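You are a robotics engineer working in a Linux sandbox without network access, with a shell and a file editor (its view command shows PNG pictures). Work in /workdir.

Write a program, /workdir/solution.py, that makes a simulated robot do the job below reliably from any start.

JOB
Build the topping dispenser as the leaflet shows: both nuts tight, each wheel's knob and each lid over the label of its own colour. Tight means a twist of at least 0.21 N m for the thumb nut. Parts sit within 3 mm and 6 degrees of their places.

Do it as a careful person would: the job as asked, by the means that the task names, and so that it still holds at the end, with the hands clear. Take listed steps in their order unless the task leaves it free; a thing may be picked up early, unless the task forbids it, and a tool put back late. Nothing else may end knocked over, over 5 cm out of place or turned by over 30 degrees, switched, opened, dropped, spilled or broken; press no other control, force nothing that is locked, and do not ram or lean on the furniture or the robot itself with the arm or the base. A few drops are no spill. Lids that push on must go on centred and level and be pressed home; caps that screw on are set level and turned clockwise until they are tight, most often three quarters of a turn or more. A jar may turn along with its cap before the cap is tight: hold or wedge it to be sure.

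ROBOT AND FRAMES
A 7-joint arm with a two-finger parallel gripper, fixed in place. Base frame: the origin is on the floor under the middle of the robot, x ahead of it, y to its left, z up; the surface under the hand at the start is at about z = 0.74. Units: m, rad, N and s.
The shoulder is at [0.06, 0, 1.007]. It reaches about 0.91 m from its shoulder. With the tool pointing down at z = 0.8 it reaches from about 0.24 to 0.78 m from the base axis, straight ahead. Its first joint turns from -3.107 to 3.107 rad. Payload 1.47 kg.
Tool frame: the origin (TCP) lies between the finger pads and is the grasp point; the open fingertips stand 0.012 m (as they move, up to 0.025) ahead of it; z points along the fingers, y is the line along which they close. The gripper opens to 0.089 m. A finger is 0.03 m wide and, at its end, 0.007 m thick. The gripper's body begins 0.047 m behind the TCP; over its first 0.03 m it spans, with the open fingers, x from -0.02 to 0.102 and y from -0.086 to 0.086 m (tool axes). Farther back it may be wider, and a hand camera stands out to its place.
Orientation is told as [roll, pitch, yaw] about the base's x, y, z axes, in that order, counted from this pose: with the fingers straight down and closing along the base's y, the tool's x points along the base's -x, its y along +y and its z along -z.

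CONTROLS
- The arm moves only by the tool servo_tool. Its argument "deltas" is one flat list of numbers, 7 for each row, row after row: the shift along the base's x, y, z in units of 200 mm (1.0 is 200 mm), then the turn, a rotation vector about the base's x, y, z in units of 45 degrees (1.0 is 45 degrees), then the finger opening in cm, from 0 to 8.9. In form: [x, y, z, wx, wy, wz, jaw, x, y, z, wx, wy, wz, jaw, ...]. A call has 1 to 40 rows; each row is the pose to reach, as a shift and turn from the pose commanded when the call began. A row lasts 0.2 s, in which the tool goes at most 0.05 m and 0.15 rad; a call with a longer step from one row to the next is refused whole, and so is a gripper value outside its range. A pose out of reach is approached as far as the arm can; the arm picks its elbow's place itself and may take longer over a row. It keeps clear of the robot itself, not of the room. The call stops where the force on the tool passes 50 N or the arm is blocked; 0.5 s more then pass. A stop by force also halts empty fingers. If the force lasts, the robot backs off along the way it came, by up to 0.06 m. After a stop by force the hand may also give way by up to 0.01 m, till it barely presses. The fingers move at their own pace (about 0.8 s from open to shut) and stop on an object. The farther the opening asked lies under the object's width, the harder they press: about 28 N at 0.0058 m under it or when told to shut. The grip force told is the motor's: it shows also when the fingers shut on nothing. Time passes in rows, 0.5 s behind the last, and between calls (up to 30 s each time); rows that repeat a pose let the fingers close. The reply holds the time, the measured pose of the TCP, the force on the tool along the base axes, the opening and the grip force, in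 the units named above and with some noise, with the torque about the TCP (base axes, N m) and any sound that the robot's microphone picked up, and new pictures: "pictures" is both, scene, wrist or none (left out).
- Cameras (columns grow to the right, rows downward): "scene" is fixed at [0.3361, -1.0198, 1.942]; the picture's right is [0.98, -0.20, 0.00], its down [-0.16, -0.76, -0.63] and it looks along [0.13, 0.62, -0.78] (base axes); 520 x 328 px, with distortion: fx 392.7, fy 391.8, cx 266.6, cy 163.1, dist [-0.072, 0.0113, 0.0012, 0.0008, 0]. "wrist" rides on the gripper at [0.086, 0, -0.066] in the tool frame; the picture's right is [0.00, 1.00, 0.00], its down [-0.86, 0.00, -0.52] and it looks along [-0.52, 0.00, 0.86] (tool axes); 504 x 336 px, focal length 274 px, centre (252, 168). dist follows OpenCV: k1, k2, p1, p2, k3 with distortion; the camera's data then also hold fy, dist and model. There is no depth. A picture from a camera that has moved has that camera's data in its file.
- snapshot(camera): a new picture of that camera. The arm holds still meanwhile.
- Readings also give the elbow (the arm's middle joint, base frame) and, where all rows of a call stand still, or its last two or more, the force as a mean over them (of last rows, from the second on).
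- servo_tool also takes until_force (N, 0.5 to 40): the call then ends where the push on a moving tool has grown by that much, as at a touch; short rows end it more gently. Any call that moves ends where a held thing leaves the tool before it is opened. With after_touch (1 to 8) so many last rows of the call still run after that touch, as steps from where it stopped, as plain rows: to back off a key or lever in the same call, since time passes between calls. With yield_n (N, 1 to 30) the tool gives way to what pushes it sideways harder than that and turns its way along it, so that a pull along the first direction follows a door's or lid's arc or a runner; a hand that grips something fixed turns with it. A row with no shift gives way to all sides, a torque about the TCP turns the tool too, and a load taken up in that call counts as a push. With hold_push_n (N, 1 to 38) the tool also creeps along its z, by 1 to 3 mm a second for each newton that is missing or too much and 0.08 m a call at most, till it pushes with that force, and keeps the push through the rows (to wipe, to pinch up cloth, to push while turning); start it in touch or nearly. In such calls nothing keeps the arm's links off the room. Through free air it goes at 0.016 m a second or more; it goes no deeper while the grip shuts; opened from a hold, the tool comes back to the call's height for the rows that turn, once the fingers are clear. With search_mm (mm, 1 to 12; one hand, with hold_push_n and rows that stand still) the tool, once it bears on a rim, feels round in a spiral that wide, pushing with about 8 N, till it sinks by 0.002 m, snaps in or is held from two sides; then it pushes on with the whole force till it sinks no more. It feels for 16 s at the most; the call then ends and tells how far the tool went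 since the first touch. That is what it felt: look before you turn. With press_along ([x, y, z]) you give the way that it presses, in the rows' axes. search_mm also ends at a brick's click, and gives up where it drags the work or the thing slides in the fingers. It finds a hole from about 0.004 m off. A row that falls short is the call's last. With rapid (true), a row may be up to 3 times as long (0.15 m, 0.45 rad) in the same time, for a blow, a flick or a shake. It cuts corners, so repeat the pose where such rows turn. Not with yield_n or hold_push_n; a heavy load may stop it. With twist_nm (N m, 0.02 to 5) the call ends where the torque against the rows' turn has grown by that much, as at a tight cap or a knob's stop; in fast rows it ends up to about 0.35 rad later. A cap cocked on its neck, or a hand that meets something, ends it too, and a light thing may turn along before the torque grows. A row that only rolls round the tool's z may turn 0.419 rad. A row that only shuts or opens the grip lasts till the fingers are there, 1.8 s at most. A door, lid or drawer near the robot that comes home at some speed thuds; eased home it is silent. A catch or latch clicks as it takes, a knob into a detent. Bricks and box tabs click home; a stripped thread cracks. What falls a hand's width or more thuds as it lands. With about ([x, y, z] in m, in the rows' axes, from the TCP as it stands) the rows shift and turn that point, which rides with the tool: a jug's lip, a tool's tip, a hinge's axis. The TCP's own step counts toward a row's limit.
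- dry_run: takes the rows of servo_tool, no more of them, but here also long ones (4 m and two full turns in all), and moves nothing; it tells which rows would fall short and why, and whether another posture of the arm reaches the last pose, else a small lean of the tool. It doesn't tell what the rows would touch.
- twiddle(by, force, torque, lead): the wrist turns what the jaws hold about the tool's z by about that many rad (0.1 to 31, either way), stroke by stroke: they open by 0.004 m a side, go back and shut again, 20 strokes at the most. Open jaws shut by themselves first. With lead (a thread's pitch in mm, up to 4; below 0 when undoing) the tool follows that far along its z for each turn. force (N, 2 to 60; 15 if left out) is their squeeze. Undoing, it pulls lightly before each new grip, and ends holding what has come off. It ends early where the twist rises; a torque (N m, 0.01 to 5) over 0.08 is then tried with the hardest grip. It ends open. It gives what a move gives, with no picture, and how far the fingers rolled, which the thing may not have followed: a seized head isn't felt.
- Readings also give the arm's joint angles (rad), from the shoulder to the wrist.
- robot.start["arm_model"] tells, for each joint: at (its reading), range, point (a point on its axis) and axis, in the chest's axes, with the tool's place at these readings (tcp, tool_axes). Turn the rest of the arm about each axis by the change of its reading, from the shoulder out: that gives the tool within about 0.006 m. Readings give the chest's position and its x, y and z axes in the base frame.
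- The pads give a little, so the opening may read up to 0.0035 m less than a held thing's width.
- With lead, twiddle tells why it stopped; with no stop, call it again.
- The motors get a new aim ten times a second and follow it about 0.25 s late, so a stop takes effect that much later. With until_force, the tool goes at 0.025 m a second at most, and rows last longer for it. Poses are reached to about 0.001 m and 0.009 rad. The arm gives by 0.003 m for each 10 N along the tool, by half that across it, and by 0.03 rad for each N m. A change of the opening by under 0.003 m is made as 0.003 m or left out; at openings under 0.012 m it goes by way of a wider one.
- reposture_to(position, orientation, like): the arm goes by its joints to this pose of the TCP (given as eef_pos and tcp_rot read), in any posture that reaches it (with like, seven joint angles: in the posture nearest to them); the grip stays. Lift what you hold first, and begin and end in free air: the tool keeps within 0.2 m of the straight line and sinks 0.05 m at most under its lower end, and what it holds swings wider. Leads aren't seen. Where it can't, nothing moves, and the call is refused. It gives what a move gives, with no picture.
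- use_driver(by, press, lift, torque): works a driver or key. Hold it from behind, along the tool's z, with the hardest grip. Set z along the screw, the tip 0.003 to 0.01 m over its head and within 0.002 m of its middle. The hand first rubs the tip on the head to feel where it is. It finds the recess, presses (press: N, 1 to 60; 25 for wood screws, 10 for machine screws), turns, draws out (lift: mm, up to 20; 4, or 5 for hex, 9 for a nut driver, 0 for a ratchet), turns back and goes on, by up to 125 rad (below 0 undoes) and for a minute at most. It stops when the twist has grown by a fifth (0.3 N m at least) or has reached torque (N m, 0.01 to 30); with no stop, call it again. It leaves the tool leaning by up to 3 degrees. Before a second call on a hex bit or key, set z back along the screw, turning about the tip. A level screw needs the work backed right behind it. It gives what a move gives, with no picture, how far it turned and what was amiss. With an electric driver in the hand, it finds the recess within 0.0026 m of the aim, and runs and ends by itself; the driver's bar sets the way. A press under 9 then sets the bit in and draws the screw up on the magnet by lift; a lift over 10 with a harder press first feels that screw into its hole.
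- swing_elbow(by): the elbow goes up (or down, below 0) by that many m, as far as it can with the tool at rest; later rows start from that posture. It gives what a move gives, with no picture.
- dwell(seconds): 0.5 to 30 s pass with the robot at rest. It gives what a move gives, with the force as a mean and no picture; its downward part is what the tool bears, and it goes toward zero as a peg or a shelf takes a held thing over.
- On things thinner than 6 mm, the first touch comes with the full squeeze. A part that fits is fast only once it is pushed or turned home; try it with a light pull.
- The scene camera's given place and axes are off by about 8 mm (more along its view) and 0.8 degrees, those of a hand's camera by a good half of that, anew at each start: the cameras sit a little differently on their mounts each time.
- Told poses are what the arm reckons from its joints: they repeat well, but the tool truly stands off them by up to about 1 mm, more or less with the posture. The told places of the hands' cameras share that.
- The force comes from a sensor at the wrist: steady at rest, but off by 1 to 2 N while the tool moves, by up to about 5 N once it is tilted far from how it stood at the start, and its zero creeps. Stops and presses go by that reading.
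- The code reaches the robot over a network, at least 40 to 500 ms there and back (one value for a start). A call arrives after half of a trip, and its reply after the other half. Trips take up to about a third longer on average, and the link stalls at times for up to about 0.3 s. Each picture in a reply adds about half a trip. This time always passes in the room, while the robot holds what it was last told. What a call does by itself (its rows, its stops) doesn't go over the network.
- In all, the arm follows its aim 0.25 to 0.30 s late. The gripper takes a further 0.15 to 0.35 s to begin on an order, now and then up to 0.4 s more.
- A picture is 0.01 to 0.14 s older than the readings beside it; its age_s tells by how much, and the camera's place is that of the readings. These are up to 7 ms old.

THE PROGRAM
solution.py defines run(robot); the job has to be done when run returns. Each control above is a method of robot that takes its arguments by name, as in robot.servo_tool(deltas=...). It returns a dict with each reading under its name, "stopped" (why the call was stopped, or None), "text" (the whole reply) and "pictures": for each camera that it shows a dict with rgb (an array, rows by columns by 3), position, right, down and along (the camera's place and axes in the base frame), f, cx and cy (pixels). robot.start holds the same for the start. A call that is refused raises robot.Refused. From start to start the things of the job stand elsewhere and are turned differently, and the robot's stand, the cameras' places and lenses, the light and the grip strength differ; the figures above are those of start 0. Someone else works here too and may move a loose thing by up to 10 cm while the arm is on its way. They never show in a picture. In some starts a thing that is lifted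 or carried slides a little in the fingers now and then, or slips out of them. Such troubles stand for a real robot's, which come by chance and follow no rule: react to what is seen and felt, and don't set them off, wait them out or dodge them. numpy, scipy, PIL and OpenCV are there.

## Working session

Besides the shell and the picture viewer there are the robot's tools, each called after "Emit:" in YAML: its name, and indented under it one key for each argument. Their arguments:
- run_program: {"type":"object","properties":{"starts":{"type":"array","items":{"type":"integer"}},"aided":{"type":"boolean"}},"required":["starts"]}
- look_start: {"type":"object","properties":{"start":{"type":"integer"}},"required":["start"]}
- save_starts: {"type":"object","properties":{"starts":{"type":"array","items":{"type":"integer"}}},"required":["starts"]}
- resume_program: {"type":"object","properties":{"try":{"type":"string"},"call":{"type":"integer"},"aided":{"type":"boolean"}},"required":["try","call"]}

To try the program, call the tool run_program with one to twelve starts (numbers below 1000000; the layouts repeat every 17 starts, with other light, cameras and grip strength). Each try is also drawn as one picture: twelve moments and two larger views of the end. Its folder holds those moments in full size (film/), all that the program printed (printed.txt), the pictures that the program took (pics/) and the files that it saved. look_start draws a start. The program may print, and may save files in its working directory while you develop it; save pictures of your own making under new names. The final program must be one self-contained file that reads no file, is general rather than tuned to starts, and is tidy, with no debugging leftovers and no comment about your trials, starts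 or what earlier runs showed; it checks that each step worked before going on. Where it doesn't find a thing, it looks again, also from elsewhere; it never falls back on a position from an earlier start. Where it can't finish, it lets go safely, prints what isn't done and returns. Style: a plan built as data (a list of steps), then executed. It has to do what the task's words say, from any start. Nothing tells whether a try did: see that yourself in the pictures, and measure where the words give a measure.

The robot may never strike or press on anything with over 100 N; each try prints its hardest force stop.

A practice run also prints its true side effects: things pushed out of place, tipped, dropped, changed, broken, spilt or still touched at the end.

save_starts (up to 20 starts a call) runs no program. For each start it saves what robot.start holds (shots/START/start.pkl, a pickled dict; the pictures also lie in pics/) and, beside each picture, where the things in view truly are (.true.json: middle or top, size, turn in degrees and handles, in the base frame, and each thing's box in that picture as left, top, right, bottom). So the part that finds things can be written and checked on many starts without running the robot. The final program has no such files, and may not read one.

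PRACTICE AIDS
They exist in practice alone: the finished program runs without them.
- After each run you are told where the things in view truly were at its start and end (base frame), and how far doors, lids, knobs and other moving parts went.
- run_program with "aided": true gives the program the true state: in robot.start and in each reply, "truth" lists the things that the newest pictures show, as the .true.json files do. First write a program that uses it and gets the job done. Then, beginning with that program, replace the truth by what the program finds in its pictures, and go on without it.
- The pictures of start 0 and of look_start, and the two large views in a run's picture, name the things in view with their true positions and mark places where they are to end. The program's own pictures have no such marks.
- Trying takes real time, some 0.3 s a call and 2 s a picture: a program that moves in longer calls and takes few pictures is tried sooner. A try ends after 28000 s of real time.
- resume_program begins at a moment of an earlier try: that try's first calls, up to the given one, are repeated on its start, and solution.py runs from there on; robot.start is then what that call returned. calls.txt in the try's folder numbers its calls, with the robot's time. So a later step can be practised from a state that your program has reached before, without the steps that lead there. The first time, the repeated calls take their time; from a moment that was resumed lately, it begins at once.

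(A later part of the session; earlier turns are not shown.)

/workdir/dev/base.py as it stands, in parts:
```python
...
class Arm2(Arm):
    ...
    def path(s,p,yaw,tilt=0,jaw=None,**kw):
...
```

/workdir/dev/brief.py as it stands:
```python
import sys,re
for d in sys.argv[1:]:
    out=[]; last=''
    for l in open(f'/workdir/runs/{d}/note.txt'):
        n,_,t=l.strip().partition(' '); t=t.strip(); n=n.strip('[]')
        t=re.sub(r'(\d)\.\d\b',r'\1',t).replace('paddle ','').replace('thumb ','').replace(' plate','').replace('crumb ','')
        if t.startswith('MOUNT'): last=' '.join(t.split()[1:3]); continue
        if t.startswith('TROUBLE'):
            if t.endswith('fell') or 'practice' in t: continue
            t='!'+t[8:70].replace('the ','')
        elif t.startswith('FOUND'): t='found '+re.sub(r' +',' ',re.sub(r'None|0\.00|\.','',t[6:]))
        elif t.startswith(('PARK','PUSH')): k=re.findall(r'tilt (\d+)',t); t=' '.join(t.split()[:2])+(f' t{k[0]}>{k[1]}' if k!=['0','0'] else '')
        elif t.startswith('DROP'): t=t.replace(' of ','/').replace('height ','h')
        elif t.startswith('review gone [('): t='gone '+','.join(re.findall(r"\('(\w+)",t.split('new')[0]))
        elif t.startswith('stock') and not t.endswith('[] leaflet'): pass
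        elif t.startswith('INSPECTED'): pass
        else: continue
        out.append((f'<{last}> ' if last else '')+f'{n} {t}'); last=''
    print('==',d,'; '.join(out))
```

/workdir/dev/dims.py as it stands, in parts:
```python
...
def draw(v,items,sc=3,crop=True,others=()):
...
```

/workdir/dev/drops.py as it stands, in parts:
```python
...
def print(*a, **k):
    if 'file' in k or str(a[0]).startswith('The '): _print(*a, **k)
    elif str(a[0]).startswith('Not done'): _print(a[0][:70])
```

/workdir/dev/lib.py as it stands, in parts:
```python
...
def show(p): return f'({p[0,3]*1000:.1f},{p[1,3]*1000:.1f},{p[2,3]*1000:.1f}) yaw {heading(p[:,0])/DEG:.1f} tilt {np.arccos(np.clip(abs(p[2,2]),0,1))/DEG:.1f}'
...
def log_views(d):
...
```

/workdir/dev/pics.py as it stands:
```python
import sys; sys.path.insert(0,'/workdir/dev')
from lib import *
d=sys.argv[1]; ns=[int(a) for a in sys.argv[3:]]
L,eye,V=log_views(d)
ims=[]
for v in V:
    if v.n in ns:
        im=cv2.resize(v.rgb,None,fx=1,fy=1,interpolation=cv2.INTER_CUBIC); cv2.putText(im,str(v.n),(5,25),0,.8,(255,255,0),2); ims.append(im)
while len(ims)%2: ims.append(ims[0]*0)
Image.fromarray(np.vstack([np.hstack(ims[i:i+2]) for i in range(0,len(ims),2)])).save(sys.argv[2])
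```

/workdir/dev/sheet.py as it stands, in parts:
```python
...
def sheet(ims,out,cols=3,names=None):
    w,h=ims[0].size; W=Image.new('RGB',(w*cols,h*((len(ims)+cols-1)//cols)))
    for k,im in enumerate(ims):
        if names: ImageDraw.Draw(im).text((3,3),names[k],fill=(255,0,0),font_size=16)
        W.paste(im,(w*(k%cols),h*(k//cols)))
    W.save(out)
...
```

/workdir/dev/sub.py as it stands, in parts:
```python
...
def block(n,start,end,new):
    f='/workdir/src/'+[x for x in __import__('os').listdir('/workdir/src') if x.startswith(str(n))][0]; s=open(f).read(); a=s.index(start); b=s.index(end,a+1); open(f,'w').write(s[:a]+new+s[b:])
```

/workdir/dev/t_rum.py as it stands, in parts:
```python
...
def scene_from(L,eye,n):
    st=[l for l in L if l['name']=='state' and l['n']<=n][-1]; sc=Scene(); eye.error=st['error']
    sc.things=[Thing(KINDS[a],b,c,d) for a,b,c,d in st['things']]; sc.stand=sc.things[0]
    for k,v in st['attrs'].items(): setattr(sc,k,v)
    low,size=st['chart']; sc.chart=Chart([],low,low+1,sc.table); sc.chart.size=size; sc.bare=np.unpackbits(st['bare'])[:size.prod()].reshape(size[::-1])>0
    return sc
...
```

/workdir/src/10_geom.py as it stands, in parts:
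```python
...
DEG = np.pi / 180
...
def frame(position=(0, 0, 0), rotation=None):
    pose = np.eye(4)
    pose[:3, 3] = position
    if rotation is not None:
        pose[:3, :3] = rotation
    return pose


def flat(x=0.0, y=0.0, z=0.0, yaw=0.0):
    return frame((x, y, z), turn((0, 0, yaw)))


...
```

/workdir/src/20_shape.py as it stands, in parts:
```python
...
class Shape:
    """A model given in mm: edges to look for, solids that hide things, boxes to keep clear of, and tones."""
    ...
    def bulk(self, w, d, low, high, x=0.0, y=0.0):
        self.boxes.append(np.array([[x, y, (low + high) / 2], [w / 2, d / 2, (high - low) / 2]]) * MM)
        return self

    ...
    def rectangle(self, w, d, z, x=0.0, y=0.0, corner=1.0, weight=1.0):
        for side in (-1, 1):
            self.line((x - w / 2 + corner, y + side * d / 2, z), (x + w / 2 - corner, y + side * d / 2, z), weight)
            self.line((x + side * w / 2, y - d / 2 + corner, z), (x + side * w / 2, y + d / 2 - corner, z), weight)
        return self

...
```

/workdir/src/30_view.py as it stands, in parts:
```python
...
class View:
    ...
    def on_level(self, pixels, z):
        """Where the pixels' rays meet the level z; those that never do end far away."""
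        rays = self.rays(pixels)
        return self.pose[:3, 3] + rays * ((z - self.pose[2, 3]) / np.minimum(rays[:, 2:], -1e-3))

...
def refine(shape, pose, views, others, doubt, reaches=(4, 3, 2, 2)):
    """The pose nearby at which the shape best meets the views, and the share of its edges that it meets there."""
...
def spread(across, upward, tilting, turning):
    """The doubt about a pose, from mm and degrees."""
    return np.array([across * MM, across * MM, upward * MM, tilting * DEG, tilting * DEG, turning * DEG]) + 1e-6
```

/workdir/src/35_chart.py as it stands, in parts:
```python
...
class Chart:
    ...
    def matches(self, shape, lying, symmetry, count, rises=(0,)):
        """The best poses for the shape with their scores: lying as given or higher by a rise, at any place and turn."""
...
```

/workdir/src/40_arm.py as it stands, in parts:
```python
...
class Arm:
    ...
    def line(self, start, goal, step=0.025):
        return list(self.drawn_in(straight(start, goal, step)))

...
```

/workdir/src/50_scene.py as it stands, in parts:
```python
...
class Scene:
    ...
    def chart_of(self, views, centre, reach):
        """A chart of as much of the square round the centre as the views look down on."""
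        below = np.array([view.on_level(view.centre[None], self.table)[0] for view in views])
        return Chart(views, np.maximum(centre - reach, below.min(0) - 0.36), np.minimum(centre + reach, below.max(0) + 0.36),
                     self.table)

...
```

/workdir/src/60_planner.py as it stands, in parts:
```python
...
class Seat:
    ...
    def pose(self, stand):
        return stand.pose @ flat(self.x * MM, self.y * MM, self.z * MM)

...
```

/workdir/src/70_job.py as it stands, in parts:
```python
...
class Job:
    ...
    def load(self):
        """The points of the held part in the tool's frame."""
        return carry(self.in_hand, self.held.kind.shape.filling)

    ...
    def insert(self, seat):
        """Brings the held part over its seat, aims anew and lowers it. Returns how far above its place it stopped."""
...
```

```bash
cd /workdir && cat dev/truth.py; grep -l -i "rest" shots/*/pics/*.true.json | head; python - <<'E'
import json,glob
for f in sorted(glob.glob('shots/*/pics/*.true.json')):
    t=json.load(open(f))
    L=t if isinstance(t,list) else t.get('things',t)
    r=[x for x in L if 'rest' in x['name']]
    if r: print(f,r[0], [x for x in L if 'bridge p' in x['name']])
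E
cat dev/t_rum.py | head -30; python dev/pics.py 023_start313 v/a313.png 240 242 244 246 248 250 252 254 256 258 260 262
```

```text
import json,numpy as np
def truth(i):
    t=json.load(open(f'/workdir/shots/{i}/pics/000_scene.true.json'))['things']+json.load(open(f'/workdir/shots/{i}/pics/000_wrist.true.json'))['things']
    seen={}
    for x in t: seen.setdefault((x['name'],tuple(x['centre'])),x)
    return list(seen.values())
import sys; sys.path.insert(0,'/workdir/dev')
from lib import *
KINDS={k.name:k for k in PARTS+(STAND,LEAFLET)}
def scene_from(L,eye,n):
    st=[l for l in L if l['name']=='state' and l['n']<=n][-1]; sc=Scene(); eye.error=st['error']
    sc.things=[Thing(KINDS[a],b,c,d) for a,b,c,d in st['things']]; sc.stand=sc.things[0]
    for k,v in st['attrs'].items(): setattr(sc,k,v)
    low,size=st['chart']; sc.chart=Chart([],low,low+1,sc.table); sc.chart.size=size; sc.bare=np.unpackbits(st['bare'])[:size.prod()].reshape(size[::-1])>0
    return sc
def say(G): return ' | '.join(f'{s:.2f} {np.round(t.middle*1000)} t{tilt(t.pose)/DEG:.0f}' for s,t in G)
def distinct(G,n=3):
    out=[]
    for s,t in G:
        if all(length(t.middle-u.middle)>.003 or abs(tilt(t.pose)-tilt(u.pose))>.1 for _,u in out): out.append((s,t))
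    return out[:n]
if __name__=='__main__':
    ims=[]
    L,eye,V=log_views('010_start15'); sc=scene_from(L,eye,262); p=np.array([.6385,.0164,.8])
    sc.things.remove(min(sc.loose(HOPPER),key=lambda t:length(t.middle-p))); W=[v for v in V if 262<v.n<=281]
    t0=time.time(); G=sc.rummage(HOPPER,W,p,.2,(0,.008,.016)); print(round(time.time()-t0),say(distinct(G)))
    ims.append(draw(sc.best_views(G[0][1],W)[1],outlines([G[0][1]])))
    for d,ns in (('011_start6',(170,178,187,196,214)),('011_start26',(218,227))):
        L,eye,V=log_views(d); eye.error=[l for l in L if l['name']=='fit'][-1]['error']
        lines=open(f'runs/{d}/note.txt').read().split('\n'); n0=[int(l[1:l.index(']')]) for l in lines if 'SWEEP' in l][0]
        S=[v for v in V if v.n>n0][:12]; sc=Scene(); sc.table=float(lines[0].split('(')[1].split(')')[0].split(',')[2])/1000
        X=[(n,eval(l[l.index('{'):])) for n in ns for l in lines if l.startswith(f'[{n}] CLOSE')]
        if d=='011_start6': X.append((214,dict(name='thumb nut',centre=[.59,-.015,.75],tilt=180)))
        for n,x in X:
            k=[k for k in PARTS if x['name'].endswith(k.name)][0]; c=np.array(x['centre']); print(x['name'],c,x['tilt'])
            t0=time.time(); G=sc.rummage(k,sc.best_views(Thing(k,frame(c)),S,8),c,.03,(0,.008,.016)); print('  far',round(time.time()-t0),say(distinct(G)))
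```

View /workdir/v/a313.png

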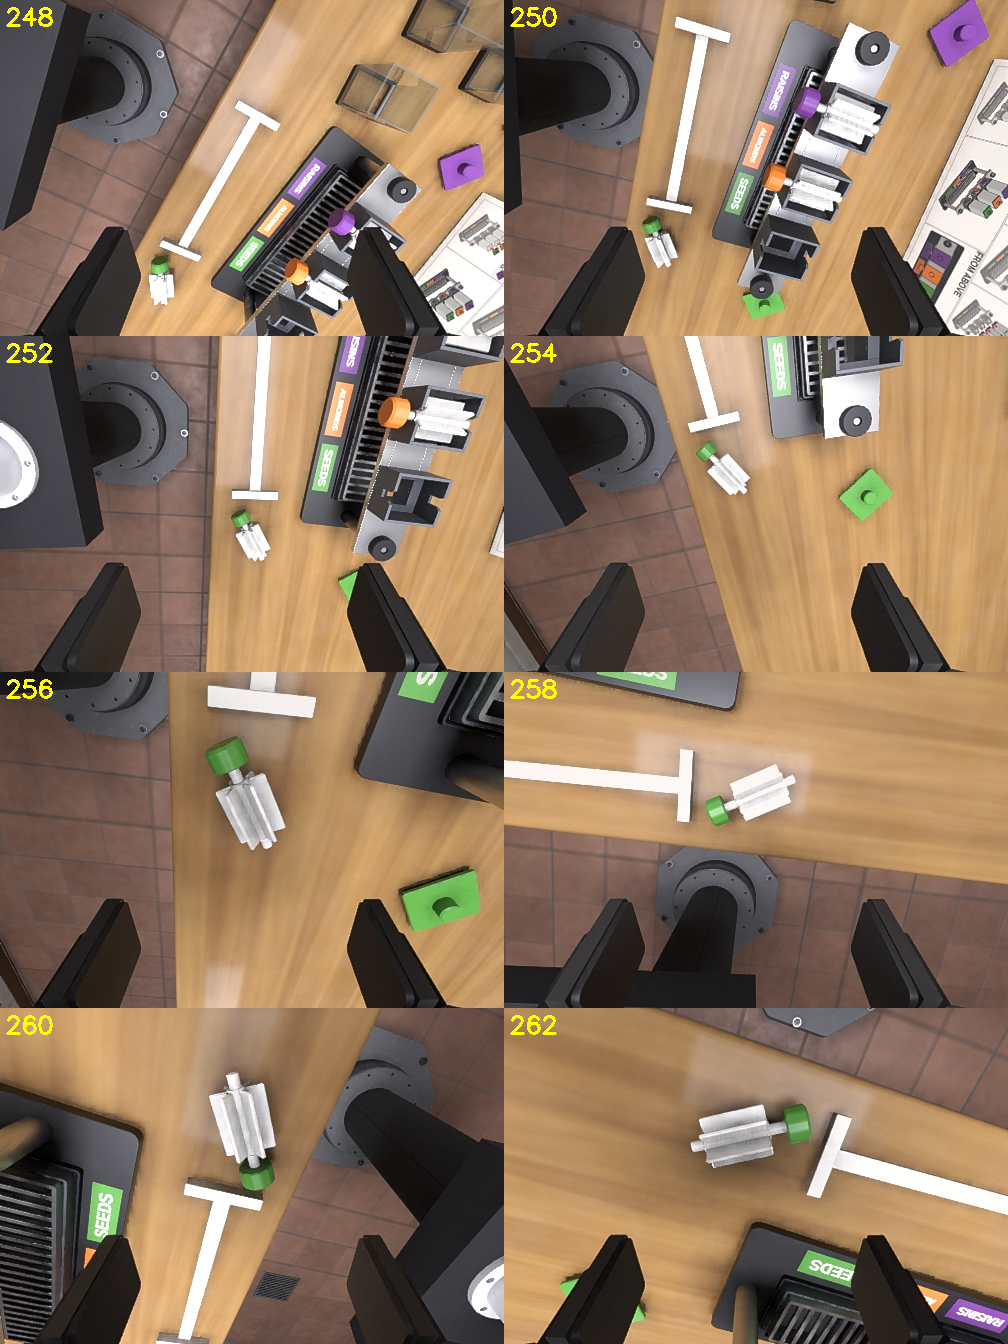

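```bash
cd /workdir && cat > dev/t_rest.py <<'E'
import sys; sys.path.insert(0,'/workdir/dev')
from t_rum import *
L,eye,V=log_views('023_start313'); sc=scene_from(L,eye,262); W=[v for v in V if 236<v.n<=264]
def mk(l,w,cw,cd,h):
    s=Shape().block(l-2*cd,w,0,h).bulk(l-2*cd,w,0,h)
    for side in (-1,1):
        x=side*(l-cd)/2
        s.block(cd,cw,0,h,x).bulk(cd,cw,0,h,x).rectangle(cd,cw,h,x).rectangle(cd,cw,0,x,weight=.5)
        s.line((-l/2+cd+1,side*w/2,h),(l/2-cd-1,side*w/2,h)).line((-l/2+cd+1,side*w/2,0),(l/2-cd-1,side*w/2,0),.5)
    return s
v=[v for v in V if v.n==250][0]
P=v.on_level(np.array([(678-504,18),(730-504,33),(728-504,42),(675-504,27),(648-504,200),(692-504,206),(691-504,213),(647-504,207)],float),sc.table+.012); print(P*1000)
v=[v for v in V if v.n==262][0]
P=v.on_level(np.array([(840-504,1114-1008),(852-504,1118-1008),(819-504,1197-1008),(807-504,1193-1008)],float),sc.table+.012); print(P*1000)
from scipy.optimize import minimize
d=[270,16,64,10,12]; pose=flat(.42,.055,sc.table,-92*DEG)
ch=sc.chart_of(W,pose[:3,3],.25); t0=time.time(); m=ch.matches(mk(*d),frame(),2,3); print(time.time()-t0,[(round(s,2),show(p)) for s,p in m]); pose=m[0][1]
def sc_(d): 
    return refine(mk(*d),pose,W,(),spread(5,0,0,3),(8,5,3,2,1.5))
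for it in range(2):
  for i in range(5):
    R=[(sc_(d[:i]+[d[i]+e]+d[i+1:])[::-1],e) for e in ((-8,-4,-2,-1,0,1,2,4,8) if i in(0,2) else (-2,-1,0,1,2))]
    b=max(R,key=lambda r:r[0][0]); d[i]+=b[1]; pose=b[0][1]; print(d,[round(r[0][0],2) for r in R],show(pose))
sheet([draw(v,[(mk(*d),pose)],2,False).resize((504,336)) for v in W[-8:-2]],2).save('v/rest.png') if 0 else None
E
OMP_NUM_THREADS=1 python dev/t_rest.py; cat dev/sheet.py dev/sub.py
```

```text
[[400.69  209.274 753.109]
 [465.364 207.378 753.109]
 [464.847 196.664 753.109]
 [398.425 198.611 753.109]
 [388.949 -42.201 753.109]
 [454.051 -40.521 753.109]
 [454.292 -52.679 753.109]
 [388.612 -54.114 753.109]]
[[386.106 -49.729 753.109]
 [386.867 -40.083 753.109]
 [453.882 -43.95  753.109]
 [452.596 -54.665 753.109]]
0.6010510921478271 [(np.float32(0.33), '(425.0,72.5,741.1) yaw 86.9 tilt 0.0'), (np.float32(0.28), '(425.0,82.5,741.1) yaw 86.9 tilt 0.0'), (np.float32(0.18), '(427.5,110.0,741.1) yaw 86.9 tilt 0.0')]
[262, 16, 64, 10, 12] [np.float64(0.6), np.float64(0.43), np.float64(0.51), np.float64(0.52), np.float64(0.54), np.float64(0.55), np.float64(0.55), np.float64(0.51), np.float64(0.49)] (426.3,77.8,741.1) yaw 87.4 tilt 0.0
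[262, 15, 64, 10, 12] [np.float64(0.56), np.float64(0.61), np.float64(0.61), np.float64(0.58), np.float64(0.54)] (426.4,77.9,741.1) yaw 87.5 tilt 0.0
[262, 15, 68, 10, 12] [np.float64(0.6), np.float64(0.6), np.float64(0.6), np.float64(0.6), np.float64(0.61), np.float64(0.62), np.float64(0.63), np.float64(0.65), np.float64(0.61)] (426.3,77.8,741.1) yaw 87.4 tilt 0.0
[262, 15, 68, 12, 12] [np.float64(0.59), np.float64(0.6), np.float64(0.65), np.float64(0.74), np.float64(0.76)] (426.3,77.7,741.1) yaw 87.4 tilt 0.0
[262, 15, 68, 12, 11] [np.float64(0.78), np.float64(0.8), np.float64(0.76), np.float64(0.69), np.float64(0.61)] (426.2,78.0,741.1) yaw 87.5 tilt 0.0
[263, 15, 68, 12, 11] [np.float64(0.71), np.float64(0.71), np.float64(0.73), np.float64(0.76), np.float64(0.8), np.float64(0.81), np.float64(0.77), np.float64(0.73), np.float64(0.7)] (426.3,78.3,741.1) yaw 87.5 tilt 0.0
[263, 16, 68, 12, 11] [np.float64(0.7), np.float64(0.76), np.float64(0.81), np.float64(0.81), np.float64(0.78)] (426.3,78.3,741.1) yaw 87.4 tilt 0.0
[263, 16, 68, 12, 11] [np.float64(0.75), np.float64(0.76), np.float64(0.78), np.float64(0.8), np.float64(0.81), np.float64(0.81), np.float64(0.8), np.float64(0.78), np.float64(0.75)] (426.3,78.3,741.1) yaw 87.4 tilt 0.0
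[263, 16, 68, 12, 11] [np.float64(0.66), np.float64(0.75), np.float64(0.81), np.float64(0.78), np.float64(0.71)] (426.3,78.3,741.1) yaw 87.4 tilt 0.0
[263, 16, 68, 12, 11] [np.float64(0.75), np.float64(0.8), np.float64(0.81), np.float64(0.77), np.float64(0.69)] (426.3,78.3,741.1) yaw 87.4 tilt 0.0
import sys,pickle,glob,re,numpy as np,cv2
from PIL import Image,ImageDraw
def load(f): return pickle.load(open(f,'rb'))['pictures']['wrist']
def sheet(ims,out,cols=3,names=None):
    w,h=ims[0].size; W=Image.new('RGB',(w*cols,h*((len(ims)+cols-1)//cols)))
    for k,im in enumerate(ims):
        if names: ImageDraw.Draw(im).text((3,3),names[k],fill=(255,0,0),font_size=16)
        W.paste(im,(w*(k%cols),h*(k//cols)))
    W.save(out)
if __name__=='__main__':
    out,cols,sc,crop=sys.argv[1],int(sys.argv[2]),float(sys.argv[3]),int(sys.argv[4]); fs=sys.argv[5:]
    ims=[]
    for f in fs:
        im=Image.fromarray(load(f)['rgb']) if f.endswith('pkl') else Image.open(f)
        if crop: im=im.crop((252-crop,max(0,140-crop),252+crop,max(0,140-crop)+2*crop))
        ims.append(im.resize((int(im.width*sc),int(im.height*sc)),Image.BICUBIC))
    sheet(ims,out,cols,[f.split('/')[-1][:-4] for f in fs])
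def sub(f,a,b):
    f='/workdir/src/'+[x for x in __import__('os').listdir('/workdir/src') if x.startswith(str(f))][0] if isinstance(f,int) else f
    s=open(f).read(); assert s.count(a)==1,(f,a,s.count(a)); open(f,'w').write(s.replace(a,b))
def block(n,start,end,new):
    f='/workdir/src/'+[x for x in __import__('os').listdir('/workdir/src') if x.startswith(str(n))][0]; s=open(f).read(); a=s.index(start); b=s.index(end,a+1); open(f,'w').write(s[:a]+new+s[b:])
```

```bash
cd /workdir && python dev/brief.py 017_start129 | cut -c1-400; grep -n -B6 -m1 "TROUBLE" runs/017_start129/note.txt | cut -c1-260; grep -n -B5 -m1 "TROUBLE" runs/023_start313/note.txt | cut -c1-260; cat src/40_arm.py
```

```text
== 017_start129 <grate 0> 81 PARK lid; <chute -80> 151 !chute is not where it was; 180 found chute [670 -12 770] t0; <chute -80> 186 !part slipped out of fingers; 215 found chute [ 556 -173 818] t83; <chute -80> 215 PARK chute t83>0; 218 !chute is not where it was; 247 found chute [ 558 -172 822] t82; <chute -80> 247 PARK chute t82>0; 250 !chute could not be reached: hand met something; 287 found 
76-[145]   !! twiddle 655.4 [0.4076, -0.3353, 0.8749] contact_force: [0.1, -0.2, -0.2] | mean force: [0.12, -0.29, -0.26] | fingers rolled: 2.426 | strokes: 3 | stopped: the twist at the wrist rose to the torque asked for
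77-[149]   disp [-0.1 -0.4  0. ] [-0.   0.  -0.1] 0.8
78-[149]   CONFIRMED thumb nut [ 0.3  0.2 -0.6] [ -0.5   0.4 135.2]
79-[149] MOUNT chute -80 t 660.2
80-[149]  pick chute (584.7,4.7,740.3) yaw 63.2 tilt 0.0 cost 0.0 w 0.052000000000000005 polar [ 0.009  0.525  0.799  0.476 -0.    -0.   ]
81-[151]   fit chute [-0.1  0.5  0. ] [-0.  -0.  -0.1] 0.03 | in stand (-222.1,-91.5,-0.0) yaw -164.4 tilt 0.0
82:[151] TROUBLE the chute is not where it was
135-[227] MOUNT paddle wheel 80 t 896.8
136-[227]  pick paddle wheel (480.0,-189.1,741.1) yaw 164.5 tilt 0.0 cost 0.0 w 0.026000000000000002 polar [-0.338  0.456  0.769  1.504 -0.     0.   ]
137-[229]   fit paddle wheel [-0.3  0.6  0. ] [ 0.  -0.  -0.1] 0.74 | in stand (267.2,-58.7,-0.0) yaw -97.8 tilt 0.0
138-[230]   feel short -0.2 [ 0.1 -0.4  0.2] [-0.1 -0.3 -0.3] contact_force: [1.2, 0.4, 1.8]
139-[232]   picked 0.0268 [-0.342, 0.194, 0.002, 2.288, 0.003, 0.654, 1.497]
140:[233] TROUBLE the part slipped out of the fingers
# ---------------------------------------------------------------- the arm

class Trouble(Exception):
    """A step did not work out."""


@dataclass
class Posture:
    """The arm for a row of poses.

    stretch: from shoulder to wrist; bend: how far the hand is from pointing along the forearm; askew: how far it
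    leans out of the arm's plane, which makes the elbow drift aside; spin: the last joint.
    """
    wrist: np.ndarray
    elbow: np.ndarray
    stretch: np.ndarray
    bend: np.ndarray
    askew: np.ndarray
    spin: np.ndarray


class Joints:
    """The arm's chain of joints. They follow the tool with as little turning as can be, so the elbow drifts about."""

    def __init__(self, start):
        model, chest = start["arm_model"], frame(start["chest position"], np.transpose(start["chest axes"]))
        self.at, self.tool = np.array(model["at"]), chest @ frame(model["tcp"], np.transpose(model["tool_axes"]))
        self.points, self.axes = carry(chest, model["point"]), model["axis"] @ chest[:3, :3].T

    def place(self, angles):
        """The tool's pose at these angles, with a point and the axis of each joint."""
        moved, points, axes = frame(), [], []
        for point, axis, angle in zip(self.points, self.axes, angles - self.at):
            points.append(carry(moved, point))
            axes.append(moved[:3, :3] @ axis)
            moved = moved @ nudged(frame(), np.r_[0, 0, 0, angle * axis], point)
        return moved @ self.tool, np.array(points), np.array(axes)

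    def forearms(self, angles, poses):
        """Where the wrist and the elbow will be as the tool goes through the poses."""
        ends = []
        for pose in poses:
            for _ in range(2):
                tool, points, axes = self.place(angles)
                rates = np.hstack([np.cross(axes, tool[:3, 3] - points), axes]).T
                angles = angles + np.linalg.pinv(rates) @ np.concatenate(difference(tool, pose))
            ends.append(points[[5, 3]])
        return np.swapaxes(ends, 0, 1)


class Arm:
    """Moves the tool, and knows roughly where the arm's links are for a pose of the tool."""
    UPPER_ARM, FOREARM, FOREARM_BEND, WRIST_BACK, WRIST_SIDE = 0.2977, 0.3512, 12.75 * DEG, 0.2468, 0.076
    STRETCH, SPIN, LEAN, OPEN = 0.641, 2.9, 71 * DEG, 0.089

    def __init__(self, robot):
        self.robot, self.jaw, self.joints = robot, self.OPEN, Joints(robot.start)
        self.shoulder = self.joints.points[1]
        self.note(robot.start)
        self.aim = self.pose
        self.eye = Eye(inverse(self.pose) @ camera_pose(robot.start["pictures"]["wrist"]))

    def note(self, reply):
        self.reply, self.opening = reply, reply["opening"]
        self.pose = frame(reply["eef_pos"], Rotation.from_euler("xyz", reply["tcp_rot"]).as_matrix() @ FINGERS_DOWN)

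    def pose_at(self, bearing, radius, z, spin, lean_x=0.0, lean_y=0.0):
        """A pose from polar figures about the shoulder. At spin 0 the camera is on the far side of the hand."""
        about = flat(*self.shoulder[:2], 0, bearing)
        return about @ frame((radius, 0, z), turn((lean_x, lean_y, 0)) @ turn((np.pi - spin) * UP) @ FINGERS_DOWN)

    def polar(self, pose):
        out = pose[:2, 3] - self.shoulder[:2]
        rotation = turn(-heading(out) * UP) @ pose[:3, :3] @ FINGERS_DOWN
        lean = unit(np.cross(UP, rotation[:, 2])) * tilt(rotation)
        spin = wrap(np.pi - heading(turn(-lean) @ rotation[:, 0]))
        return np.array([heading(out), length(out), pose[2, 3], spin, *lean[:2]])

    def links(self, poses):
        """The arm's posture for each pose, with the elbow up."""
        axis = poses[:, :3, 2]
        forearm = poses[:, :3, 3] - self.WRIST_BACK * axis - self.shoulder
        behind = forearm.copy()
        for _ in range(4):
            side = unit(axis * (forearm * axis).sum(1, keepdims=True) - forearm)
            wrist = behind + self.WRIST_SIDE * side
            stretch = np.linalg.norm(wrist, axis=1, keepdims=True)
            out = wrist / stretch
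            above = unit(UP - out * out[:, 2:])
            slope = np.arccos(np.clip((stretch ** 2 + self.FOREARM ** 2 - self.UPPER_ARM ** 2)
                                      / (2 * stretch * self.FOREARM), -1, 1))
            forearm = out * np.cos(slope + self.FOREARM_BEND) - above * np.sin(slope + self.FOREARM_BEND)
        elbow = wrist - self.FOREARM * (out * np.cos(slope) - above * np.sin(slope))
        across = np.cross(out, above)
        askew = np.abs((axis * across).sum(1))
        return Posture(wrist + self.shoulder, elbow + self.shoulder, stretch[:, 0],
                       bend=(axis * np.cross(forearm, across)).sum(1) + 0.6 * askew, askew=askew,
                       spin=np.arctan2((side * poses[:, :3, 1]).sum(1), -(side * poses[:, :3, 0]).sum(1)))

    def wound_up(self):
        """Whether the elbow or the shoulder has drifted far from the usual posture."""
        return (length(self.links(self.pose[None]).elbow[0] - self.reply["elbow"]) > 0.07
                or abs(self.reply["joint angles"][0] - self.polar(self.pose)[0]) > 1.2)

    def drawn_in(self, poses):
        """The poses, each moved toward the shoulder as far as it takes to be within reach."""
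        poses = np.array(poses)
        for _ in range(3):
            excess = np.maximum(self.links(poses).stretch - self.STRETCH - 3 * MM, 0)
            poses[:, :2, 3] += excess[:, None] * unit(self.shoulder[:2] - poses[:, :2, 3])
        return poses

    def ends(self, start, goal):
        """Polar figures for a move from here, with the spins on the same side of its limit as the last joint."""
        a, b = self.polar(start), self.polar(goal)
        for figures, joint in ((a, self.reply["joint angles"][6]), (b, self.links(goal[None]).spin[0])):
            figures[3] = joint + wrap(figures[3] - joint)
        return a, b

    def arc(self, start, goal):
        """Poses round the shoulder from start to goal, a row apart."""
        a, b = self.ends(start, goal)
        bearing, radius, z, spin, *lean = b - a
        count = max(length((bearing * max(a[1], b[1]), radius, z)) / 0.04, length((bearing - spin, *lean)) / 0.125)
        return list(self.drawn_in([self.pose_at(*(a + part * (b - a))) for part in steps(count)]))

    def line(self, start, goal, step=0.025):
        return list(self.drawn_in(straight(start, goal, step)))

    def rows(self, poses):
        """The rows of one call, for as many of the poses as a call takes."""
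        rows = []
        for pose in poses[:40]:
            shift, swing = difference(self.aim, pose)
            if length(swing) > 2.8:
                break
            rows.append([*shift / 0.2, *swing / (45 * DEG), np.clip(100 * self.jaw, 0, 8.9)])
        return np.array(rows)

    def call(self, control, aim=None, **arguments):
        """Runs a control and keeps track of the commanded pose. Returns why it stopped early, or None."""
        try:
            self.note(getattr(self.robot, control)(**arguments))
        except self.robot.Refused as refusal:
            raise Trouble(f"{control} was refused: {refusal}") from refusal
        self.aim = self.pose
        if "left the tool" in (self.reply["stopped"] or ""):
            raise Trouble("the part slipped out of the fingers")
        if aim is not None and not self.reply["stopped"] and near(aim, self.pose, 1.5 * MM, 1.5 * DEG):
            self.aim = between(aim, self.pose, 0.25)
        return self.reply["stopped"]

    def follow(self, poses, **options):
        """Goes through the poses. Returns why the arm stopped early, or None."""
        poses = [pose for a, b in itertools.pairwise([self.aim, *poses]) for pose in straight(a, b, 0.047, 0.145)]
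        while poses:
            rows = self.rows(poses)
            aim, poses = poses[len(rows) - 1], poses[len(rows):]
            if self.call("servo_tool", aim, deltas=rows.ravel().tolist(), **options):
                return self.reply["stopped"]
            if not near(aim, self.pose, 0.025, 12 * DEG):
                return "the arm fell short"
        return None

    def move(self, poses, **options):
        stopped = self.follow(poses, **options)
        if stopped:
            raise Trouble(f"a move ended early: {stopped}")

    def move_to(self, goal, **options):
        self.move(self.line(self.aim, goal), **options)

    def feel_to(self, goal, force, via=None, step=5 * MM):
        """Goes slowly toward the goal till it meets that much force. Returns how far it stayed short."""
        start = self.aim if via is None else via
        self.follow(self.line(self.aim, start, 5 * MM) + self.line(start, goal, step), until_force=force)
        return unit(difference(start, goal)[0]) @ difference(self.pose, goal)[0]

    def press(self, force, poses=None, **options):
        """Bears down with the force, on the spot or while going through the poses."""
        self.follow(poses or [self.aim] * 5, hold_push_n=force, press_along=[0.0, 0.0, -1.0], **options)

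    def unwind(self, pose):
        """Goes to the pose with the elbow up and the arm in one plane."""
        bearing, _, _, spin, *_ = self.polar(pose)
        angles = Rotation.from_matrix(pose[:3, :3] @ FINGERS_DOWN).as_euler("xyz")
        self.call("reposture_to", position=pose[:3, 3].tolist(), orientation=angles.tolist(),
                  like=[float(bearing), -0.2, 0.0, 1.9, 0.0, 1.44, float(spin)])

    @property
    def squeezing(self):
        return self.opening > self.jaw + 3 * MM

    def set_jaw(self, opening):
        self.jaw = opening
        self.follow([self.aim])

    def look(self):
        self.follow([self.aim], pictures="wrist")
        return View(self.reply["pictures"]["wrist"], self.eye, self.opening)
```

```bash
cd /workdir && python dev/brief.py 017_start129 | cut -c380-1400; grep -n -i "TROUBLE\|RECOVER" runs/017_start129/note.txt | cut -c1-160; grep -i "RECOVER" runs/023_start313/note.txt | head -1
```

```text
something; 287 found chute [ 460 -279 823] t87; <chute -80> 287 PARK chute t87>0; 293 !chute is stuck; 322 found chute [ 443 -292 822] t92; <chute -80> 322 !there is no way to take chute
82:[151] TROUBLE the chute is not where it was
83:[151]  RECOVER None (584.1,4.3,868.8) yaw -26.9 tilt 0.2 0.0612
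96:[186] TROUBLE the part slipped out of the fingers
97:[186]  RECOVER chute (506.8,58.2,840.7) yaw -6.1 tilt 0.0 0.0481
98:[186] TROUBLE the chute fell
110:[218] TROUBLE the chute is not where it was
111:[218]  RECOVER None (586.0,-143.8,902.7) yaw 48.6 tilt 25.6 0.0668
124:[250] TROUBLE the chute could not be reached: the hand met something
125:[250]  RECOVER None (578.5,-151.1,838.9) yaw 46.7 tilt 31.7 0.0668
140:[293] TROUBLE the chute is stuck
141:[293]  RECOVER None (436.1,-298.5,837.2) yaw -133.2 tilt 29.0 0.0671
150:[322] TROUBLE there is no way to take the chute
[233]  RECOVER paddle wheel (409.5,-52.9,821.6) yaw -39.6 tilt 0.1 0.0164
```

```bash
cd /workdir && cat dev/t_sim.py dev/all_sim.sh; cat dev/t_last.py; ls dev
```

```text
"""kinematic dry run of the job logic with perfect perception: python dev/t_sim.py 1 4 10 | RUN"""
import sys; sys.path.insert(0,'/workdir/dev')
from t_ik import *
from types import SimpleNamespace as NS
FORE=float(__import__("os").environ.get("FORE",.105))
KINDS={k.name:k for k in PARTS+(STAND,LEAFLET)}
def scene_from_state(st,sc):
    sc.things=[Thing(KINDS[a],b,c,d) for a,b,c,d in st['things']]; sc.stand=sc.things[0]
    for k,v in st['attrs'].items(): setattr(sc,k,v)
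    low,size=st['chart']; sc.chart=Chart([],low,low+1,sc.table); sc.chart.size=size; sc.bare=np.unpackbits(st['bare'])[:size.prod()].reshape(size[::-1])>0
    sc.area=np.unpackbits(st['area'])[:size.prod()].reshape(size[::-1])>0 if 'area' in st else sc.chart.hull(np.vstack([t.points for t in sc.things if t.kind is not LEAFLET]))
def scene_from_truth(i,s):
    for t in truth(i):
        k=[k for k in PARTS+(STAND,) if t['name'].endswith(k.name)][0]
        st={'purple':-80,'orange':0,'green':80}.get(t['name'].split()[0])
        s.things.append(Thing(k,flat(*t['centre'][:2],.752 if k is BRIDGE else .74,t['yaw']*DEG),st,mounted=k is STAND))
        if k is STAND: s.stand=s.things[-1]
    s.chart=Chart([],(0,-.8),(1.2,.8),.74); s.area=s.chart.hull(np.vstack([t.points for t in s.things]))
    s.bare=s.area&~s.covered([s.stand])&~s.covered(s.loose(BRIDGE),REST_OVERHANG)
    rng=np.random.default_rng(i)
    while s.missing():
        k=s.missing()[0]; t=Thing(k,flat(rng.uniform(.33,.76),rng.uniform(-.5,.5),.74),s.lacking(k)[0])
        if t.gap(s.things)>.02: s.things.append(t)
class Sim(Job):
    def __init__(s,i):
        if str(i).isdigit(): start=pickle.load(open(f'/workdir/shots/{i}/start.pkl','rb'))
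        else: L=load_log(i); start=L[0]['reply']
        Job.__init__(s,NS(start=start),BASE_SEATS+UPPER_SEATS); s.out=[]; s.rows=0; s.track=[]; s.worst=(1,''); s.reach=0; s.carries=[]
        scene_from_truth(int(i),s.scene) if str(i).isdigit() else scene_from_state([l for l in L if l['name']=='state'][0],s.scene)
        s.all=list(s.scene.things); a=s.arm; C=Chain(start); s.q=np.array(start['joint angles']); s.fore=[]; s.unw=0
        def call(control,aim=None,**k):
            if control=='reposture_to': aim=frame(k['position'],Rotation.from_euler('xyz',k['orientation']).as_matrix()@FINGERS_DOWN)
            if control=='reposture_to':
                s.q=np.array(k['like']); s.unw+=1
                for p in straight(C.fk(s.q)[0],aim,.03): s.q=C.track(s.q,p)
            if control=='twiddle': return 'torque'
            if control=='servo_tool':
                R=np.reshape(k['deltas'],(-1,7)); P=np.array([nudged(a.aim,np.r_[r[:3]*.2,r[3:6]*45*DEG],a.aim[:3,3]) for r in R]); s.rows+=len(R)+4
                po=a.links(P); s.reach=max(s.reach,po.stretch.max()); sp=np.unwrap(np.r_[a.reply['joint angles'][6],po.spin])
                E=[]; sp=[]
                for p in P: s.q=C.track(s.q,p); E.append(C.fk(s.q)[2][[5,3]]); sp.append(s.q[6])
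                sp=np.array(sp); E=np.array(E); seg=E[:,:1]+np.linspace(0,1,9)[:,None]*(E[:,1:]-E[:,:1]); g=np.min([(t.distance(seg)-np.array([0,.005,.01,.02,.025,.03,.03,.03,.03])).min(1) for t in s.scene.things if t.mounted or t.kind is LEAFLET],0); w=g.argmin()
                if g[w]<FORE and len(P)>3 and length(po.elbow[w]-E[w,1])>.07: s.out.append(f'FORE {g[w]*1000:.0f} {w+1}/{len(P)} lean{180-tilt(P[w])/DEG:.0f} side{a.polar(P[w])[4]/DEG:.0f} dev{length(po.elbow[0]-E[0,1])*1000:.0f}>{length(po.elbow[w]-E[w,1])*1000:.0f} {s.held and s.held.kind.name}')
                if np.abs(sp).max()>3.05: s.out.append(f'SPIN {sp[::4].round(1)} {s.held and s.held.kind.name} {[f.name for f in __import__("traceback").extract_stack()][3:-4]}')
                if s.going:
                    load=carry(s.in_hand,s.held.kind.shape.filling) if s.held else ()
                    Q=[q for x,y in itertools.pairwise([a.aim,*P]) for q in straight(x,y,.008)]
                    g=s.planner.gaps(Q,s.scene.without(s.held),load); g0=min(g[0],g[-1])
                    if g.min()<min(g0-.002,.008): s.out.append(f'CLOSE {g.min()*1000:.0f} {s.held and s.held.kind.name}')
                    if s.held: s.carries.append((s.held.kind.name,np.array([a.aim,*P])@s.in_hand))
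            a.aim=a.pose=aim; a.opening=s.grasp.width if s.held else max(a.jaw,s.w) if a.jaw<s.w-.005 else a.jaw
            po=a.links(aim[None]); a.reply={'stopped':None,'joint angles':list(s.q),'elbow':C.fk(s.q)[2][3]}
        a.call=call; a.look=lambda:None; s.w=0; s.going=False
        s.scene.fit=lambda t,*x,**k:(t.pose,1.); s.scene.follow_dispenser=lambda v:1.; s.scene.gone=lambda *x:False
    def go(s,g): s.going=True; Job.go(s,g); s.going=False
    def check_grip(s,v): s.held.pose=s.arm.pose@s.in_hand; return True
    def pick(s,t,g): s.w=g.width; Job.pick(s,t,g); s.w=0
    def search(s,p):
        for t in s.all:
            if t not in s.scene.things:
                if s.last.grasp is None: t.pose=s.last.places[0]
                elif t.kind is LID and tilt(t.pose)<1.2: t.pose=flat(*t.middle[:2],s.scene.table,.3)
                s.scene.things.append(t)
    def rearrange(s,sh):
        s.last=sh; r=lambda p:length((p[:3,3]-s.arm.shoulder)[:2])
        s.out.append(f"{'park' if sh.grasp else 'DRAG'} {sh.thing.kind.name} r{r(sh.thing.pose):.2f}>{r(sh.places[0]):.2f} lean{180-tilt(sh.tool)/DEG:.0f}"+(f' tilt {tilt(sh.thing.pose)/DEG:.0f}>{tilt(sh.places[0])/DEG:.0f}' if tilt(sh.thing.pose)>.3 else '')+(' early' if not s.seat else ''))
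        Job.rearrange(s,sh)
if __name__=='__main__':
    for i in sys.argv[1:]:
        j=Sim(i); j.straighten_up(); t0=time.time()
        for title,action,*args in PLAN[3:-1]:
            try: getattr(j,action.__name__)(*args)
            except Trouble as e: j.out.append(f'TROUBLE {title}: {e}'); break
        print(i,f'u{j.unw} cpu {time.time()-t0:.0f} move {j.rows*.2:.0f}s reach {j.reach:.3f}',' | '.join(j.out),flush=True)
#!/bin/bash
cd /workdir; export OMP_NUM_THREADS=1
python dev/t_sim.py 018_start20{5,6,7,8,9} 018_start21{1,3,5,6} > /tmp/a.txt 2>&1 &
python dev/t_sim.py 018_start217 017_start{127,129,133,134,136,142} 014_start118 > /tmp/b.txt 2>&1; wait
cat /tmp/a.txt /tmp/b.txt | python -c "
import sys,re
for l in sys.stdin:
    h,_,r=l.strip().partition('reach '); o=[x.strip() for x in r[6:].split('|')]; e=[x for x in o if x and not x.startswith('park')]
    if e or not r: print(h[:13] if r else l[:200],len(o)-len(e),' | '.join(e)[:400])"
import sys; sys.path.insert(0,'/workdir/dev')
from t_sim import *
def sim_at(d,n=9999):
    j=Sim(d); sc=j.scene; scene_from_state([l for l in load_log(d) if l['name']=='state' and l['n']<=n][-1],sc); j.all=list(sc.things)
    for s in j.planner.seats:
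        for t in sc.built():
            if t.kind is s.kind and length(t.pose[:3,3]-s.pose(sc.stand)[:3,3])<.02: sc.filled[s]=t
    j.straighten_up(); return j,[s for s in j.planner.seats if s not in sc.filled][0]
if __name__=='__main__':
  for a in sys.argv[1:]:
    d,*n=a.split(':'); j,seat=sim_at(d,*map(int,n)); t0=time.time()
    try: j.set_in(seat); res='ok'
    except Trouble as e: res='FAIL '+str(e)
    print(a,res,f'{time.time()-t0:.0f}s',' | '.join(j.out))
all_sim.sh
base.py
brief.py
build.sh
calls.py
dims.py
dims2.py
drops.py
err0.npy
lib.py
notes.sh
ortho.py
pics.py
resume.py
sheet.py
slips.py
sub.py
t1.py
t2.py
t3.py
t4.py
t5.py
t_cand.py
t_close.py
t_col.py
t_conf.py
t_det.py
t_elbow.py
t_fall.py
t_fore.py
t_grip.py
t_grip2.py
t_ik.py
t_inhand.py
t_last.py
t_model.py
t_moved.py
t_noise.py
t_rand.py
t_rest.py
t_roll.py
t_rum.py
t_sim.py
t_stand.py
t_stock.py
topple.py
trace.py
truth.py
wrap.py
```

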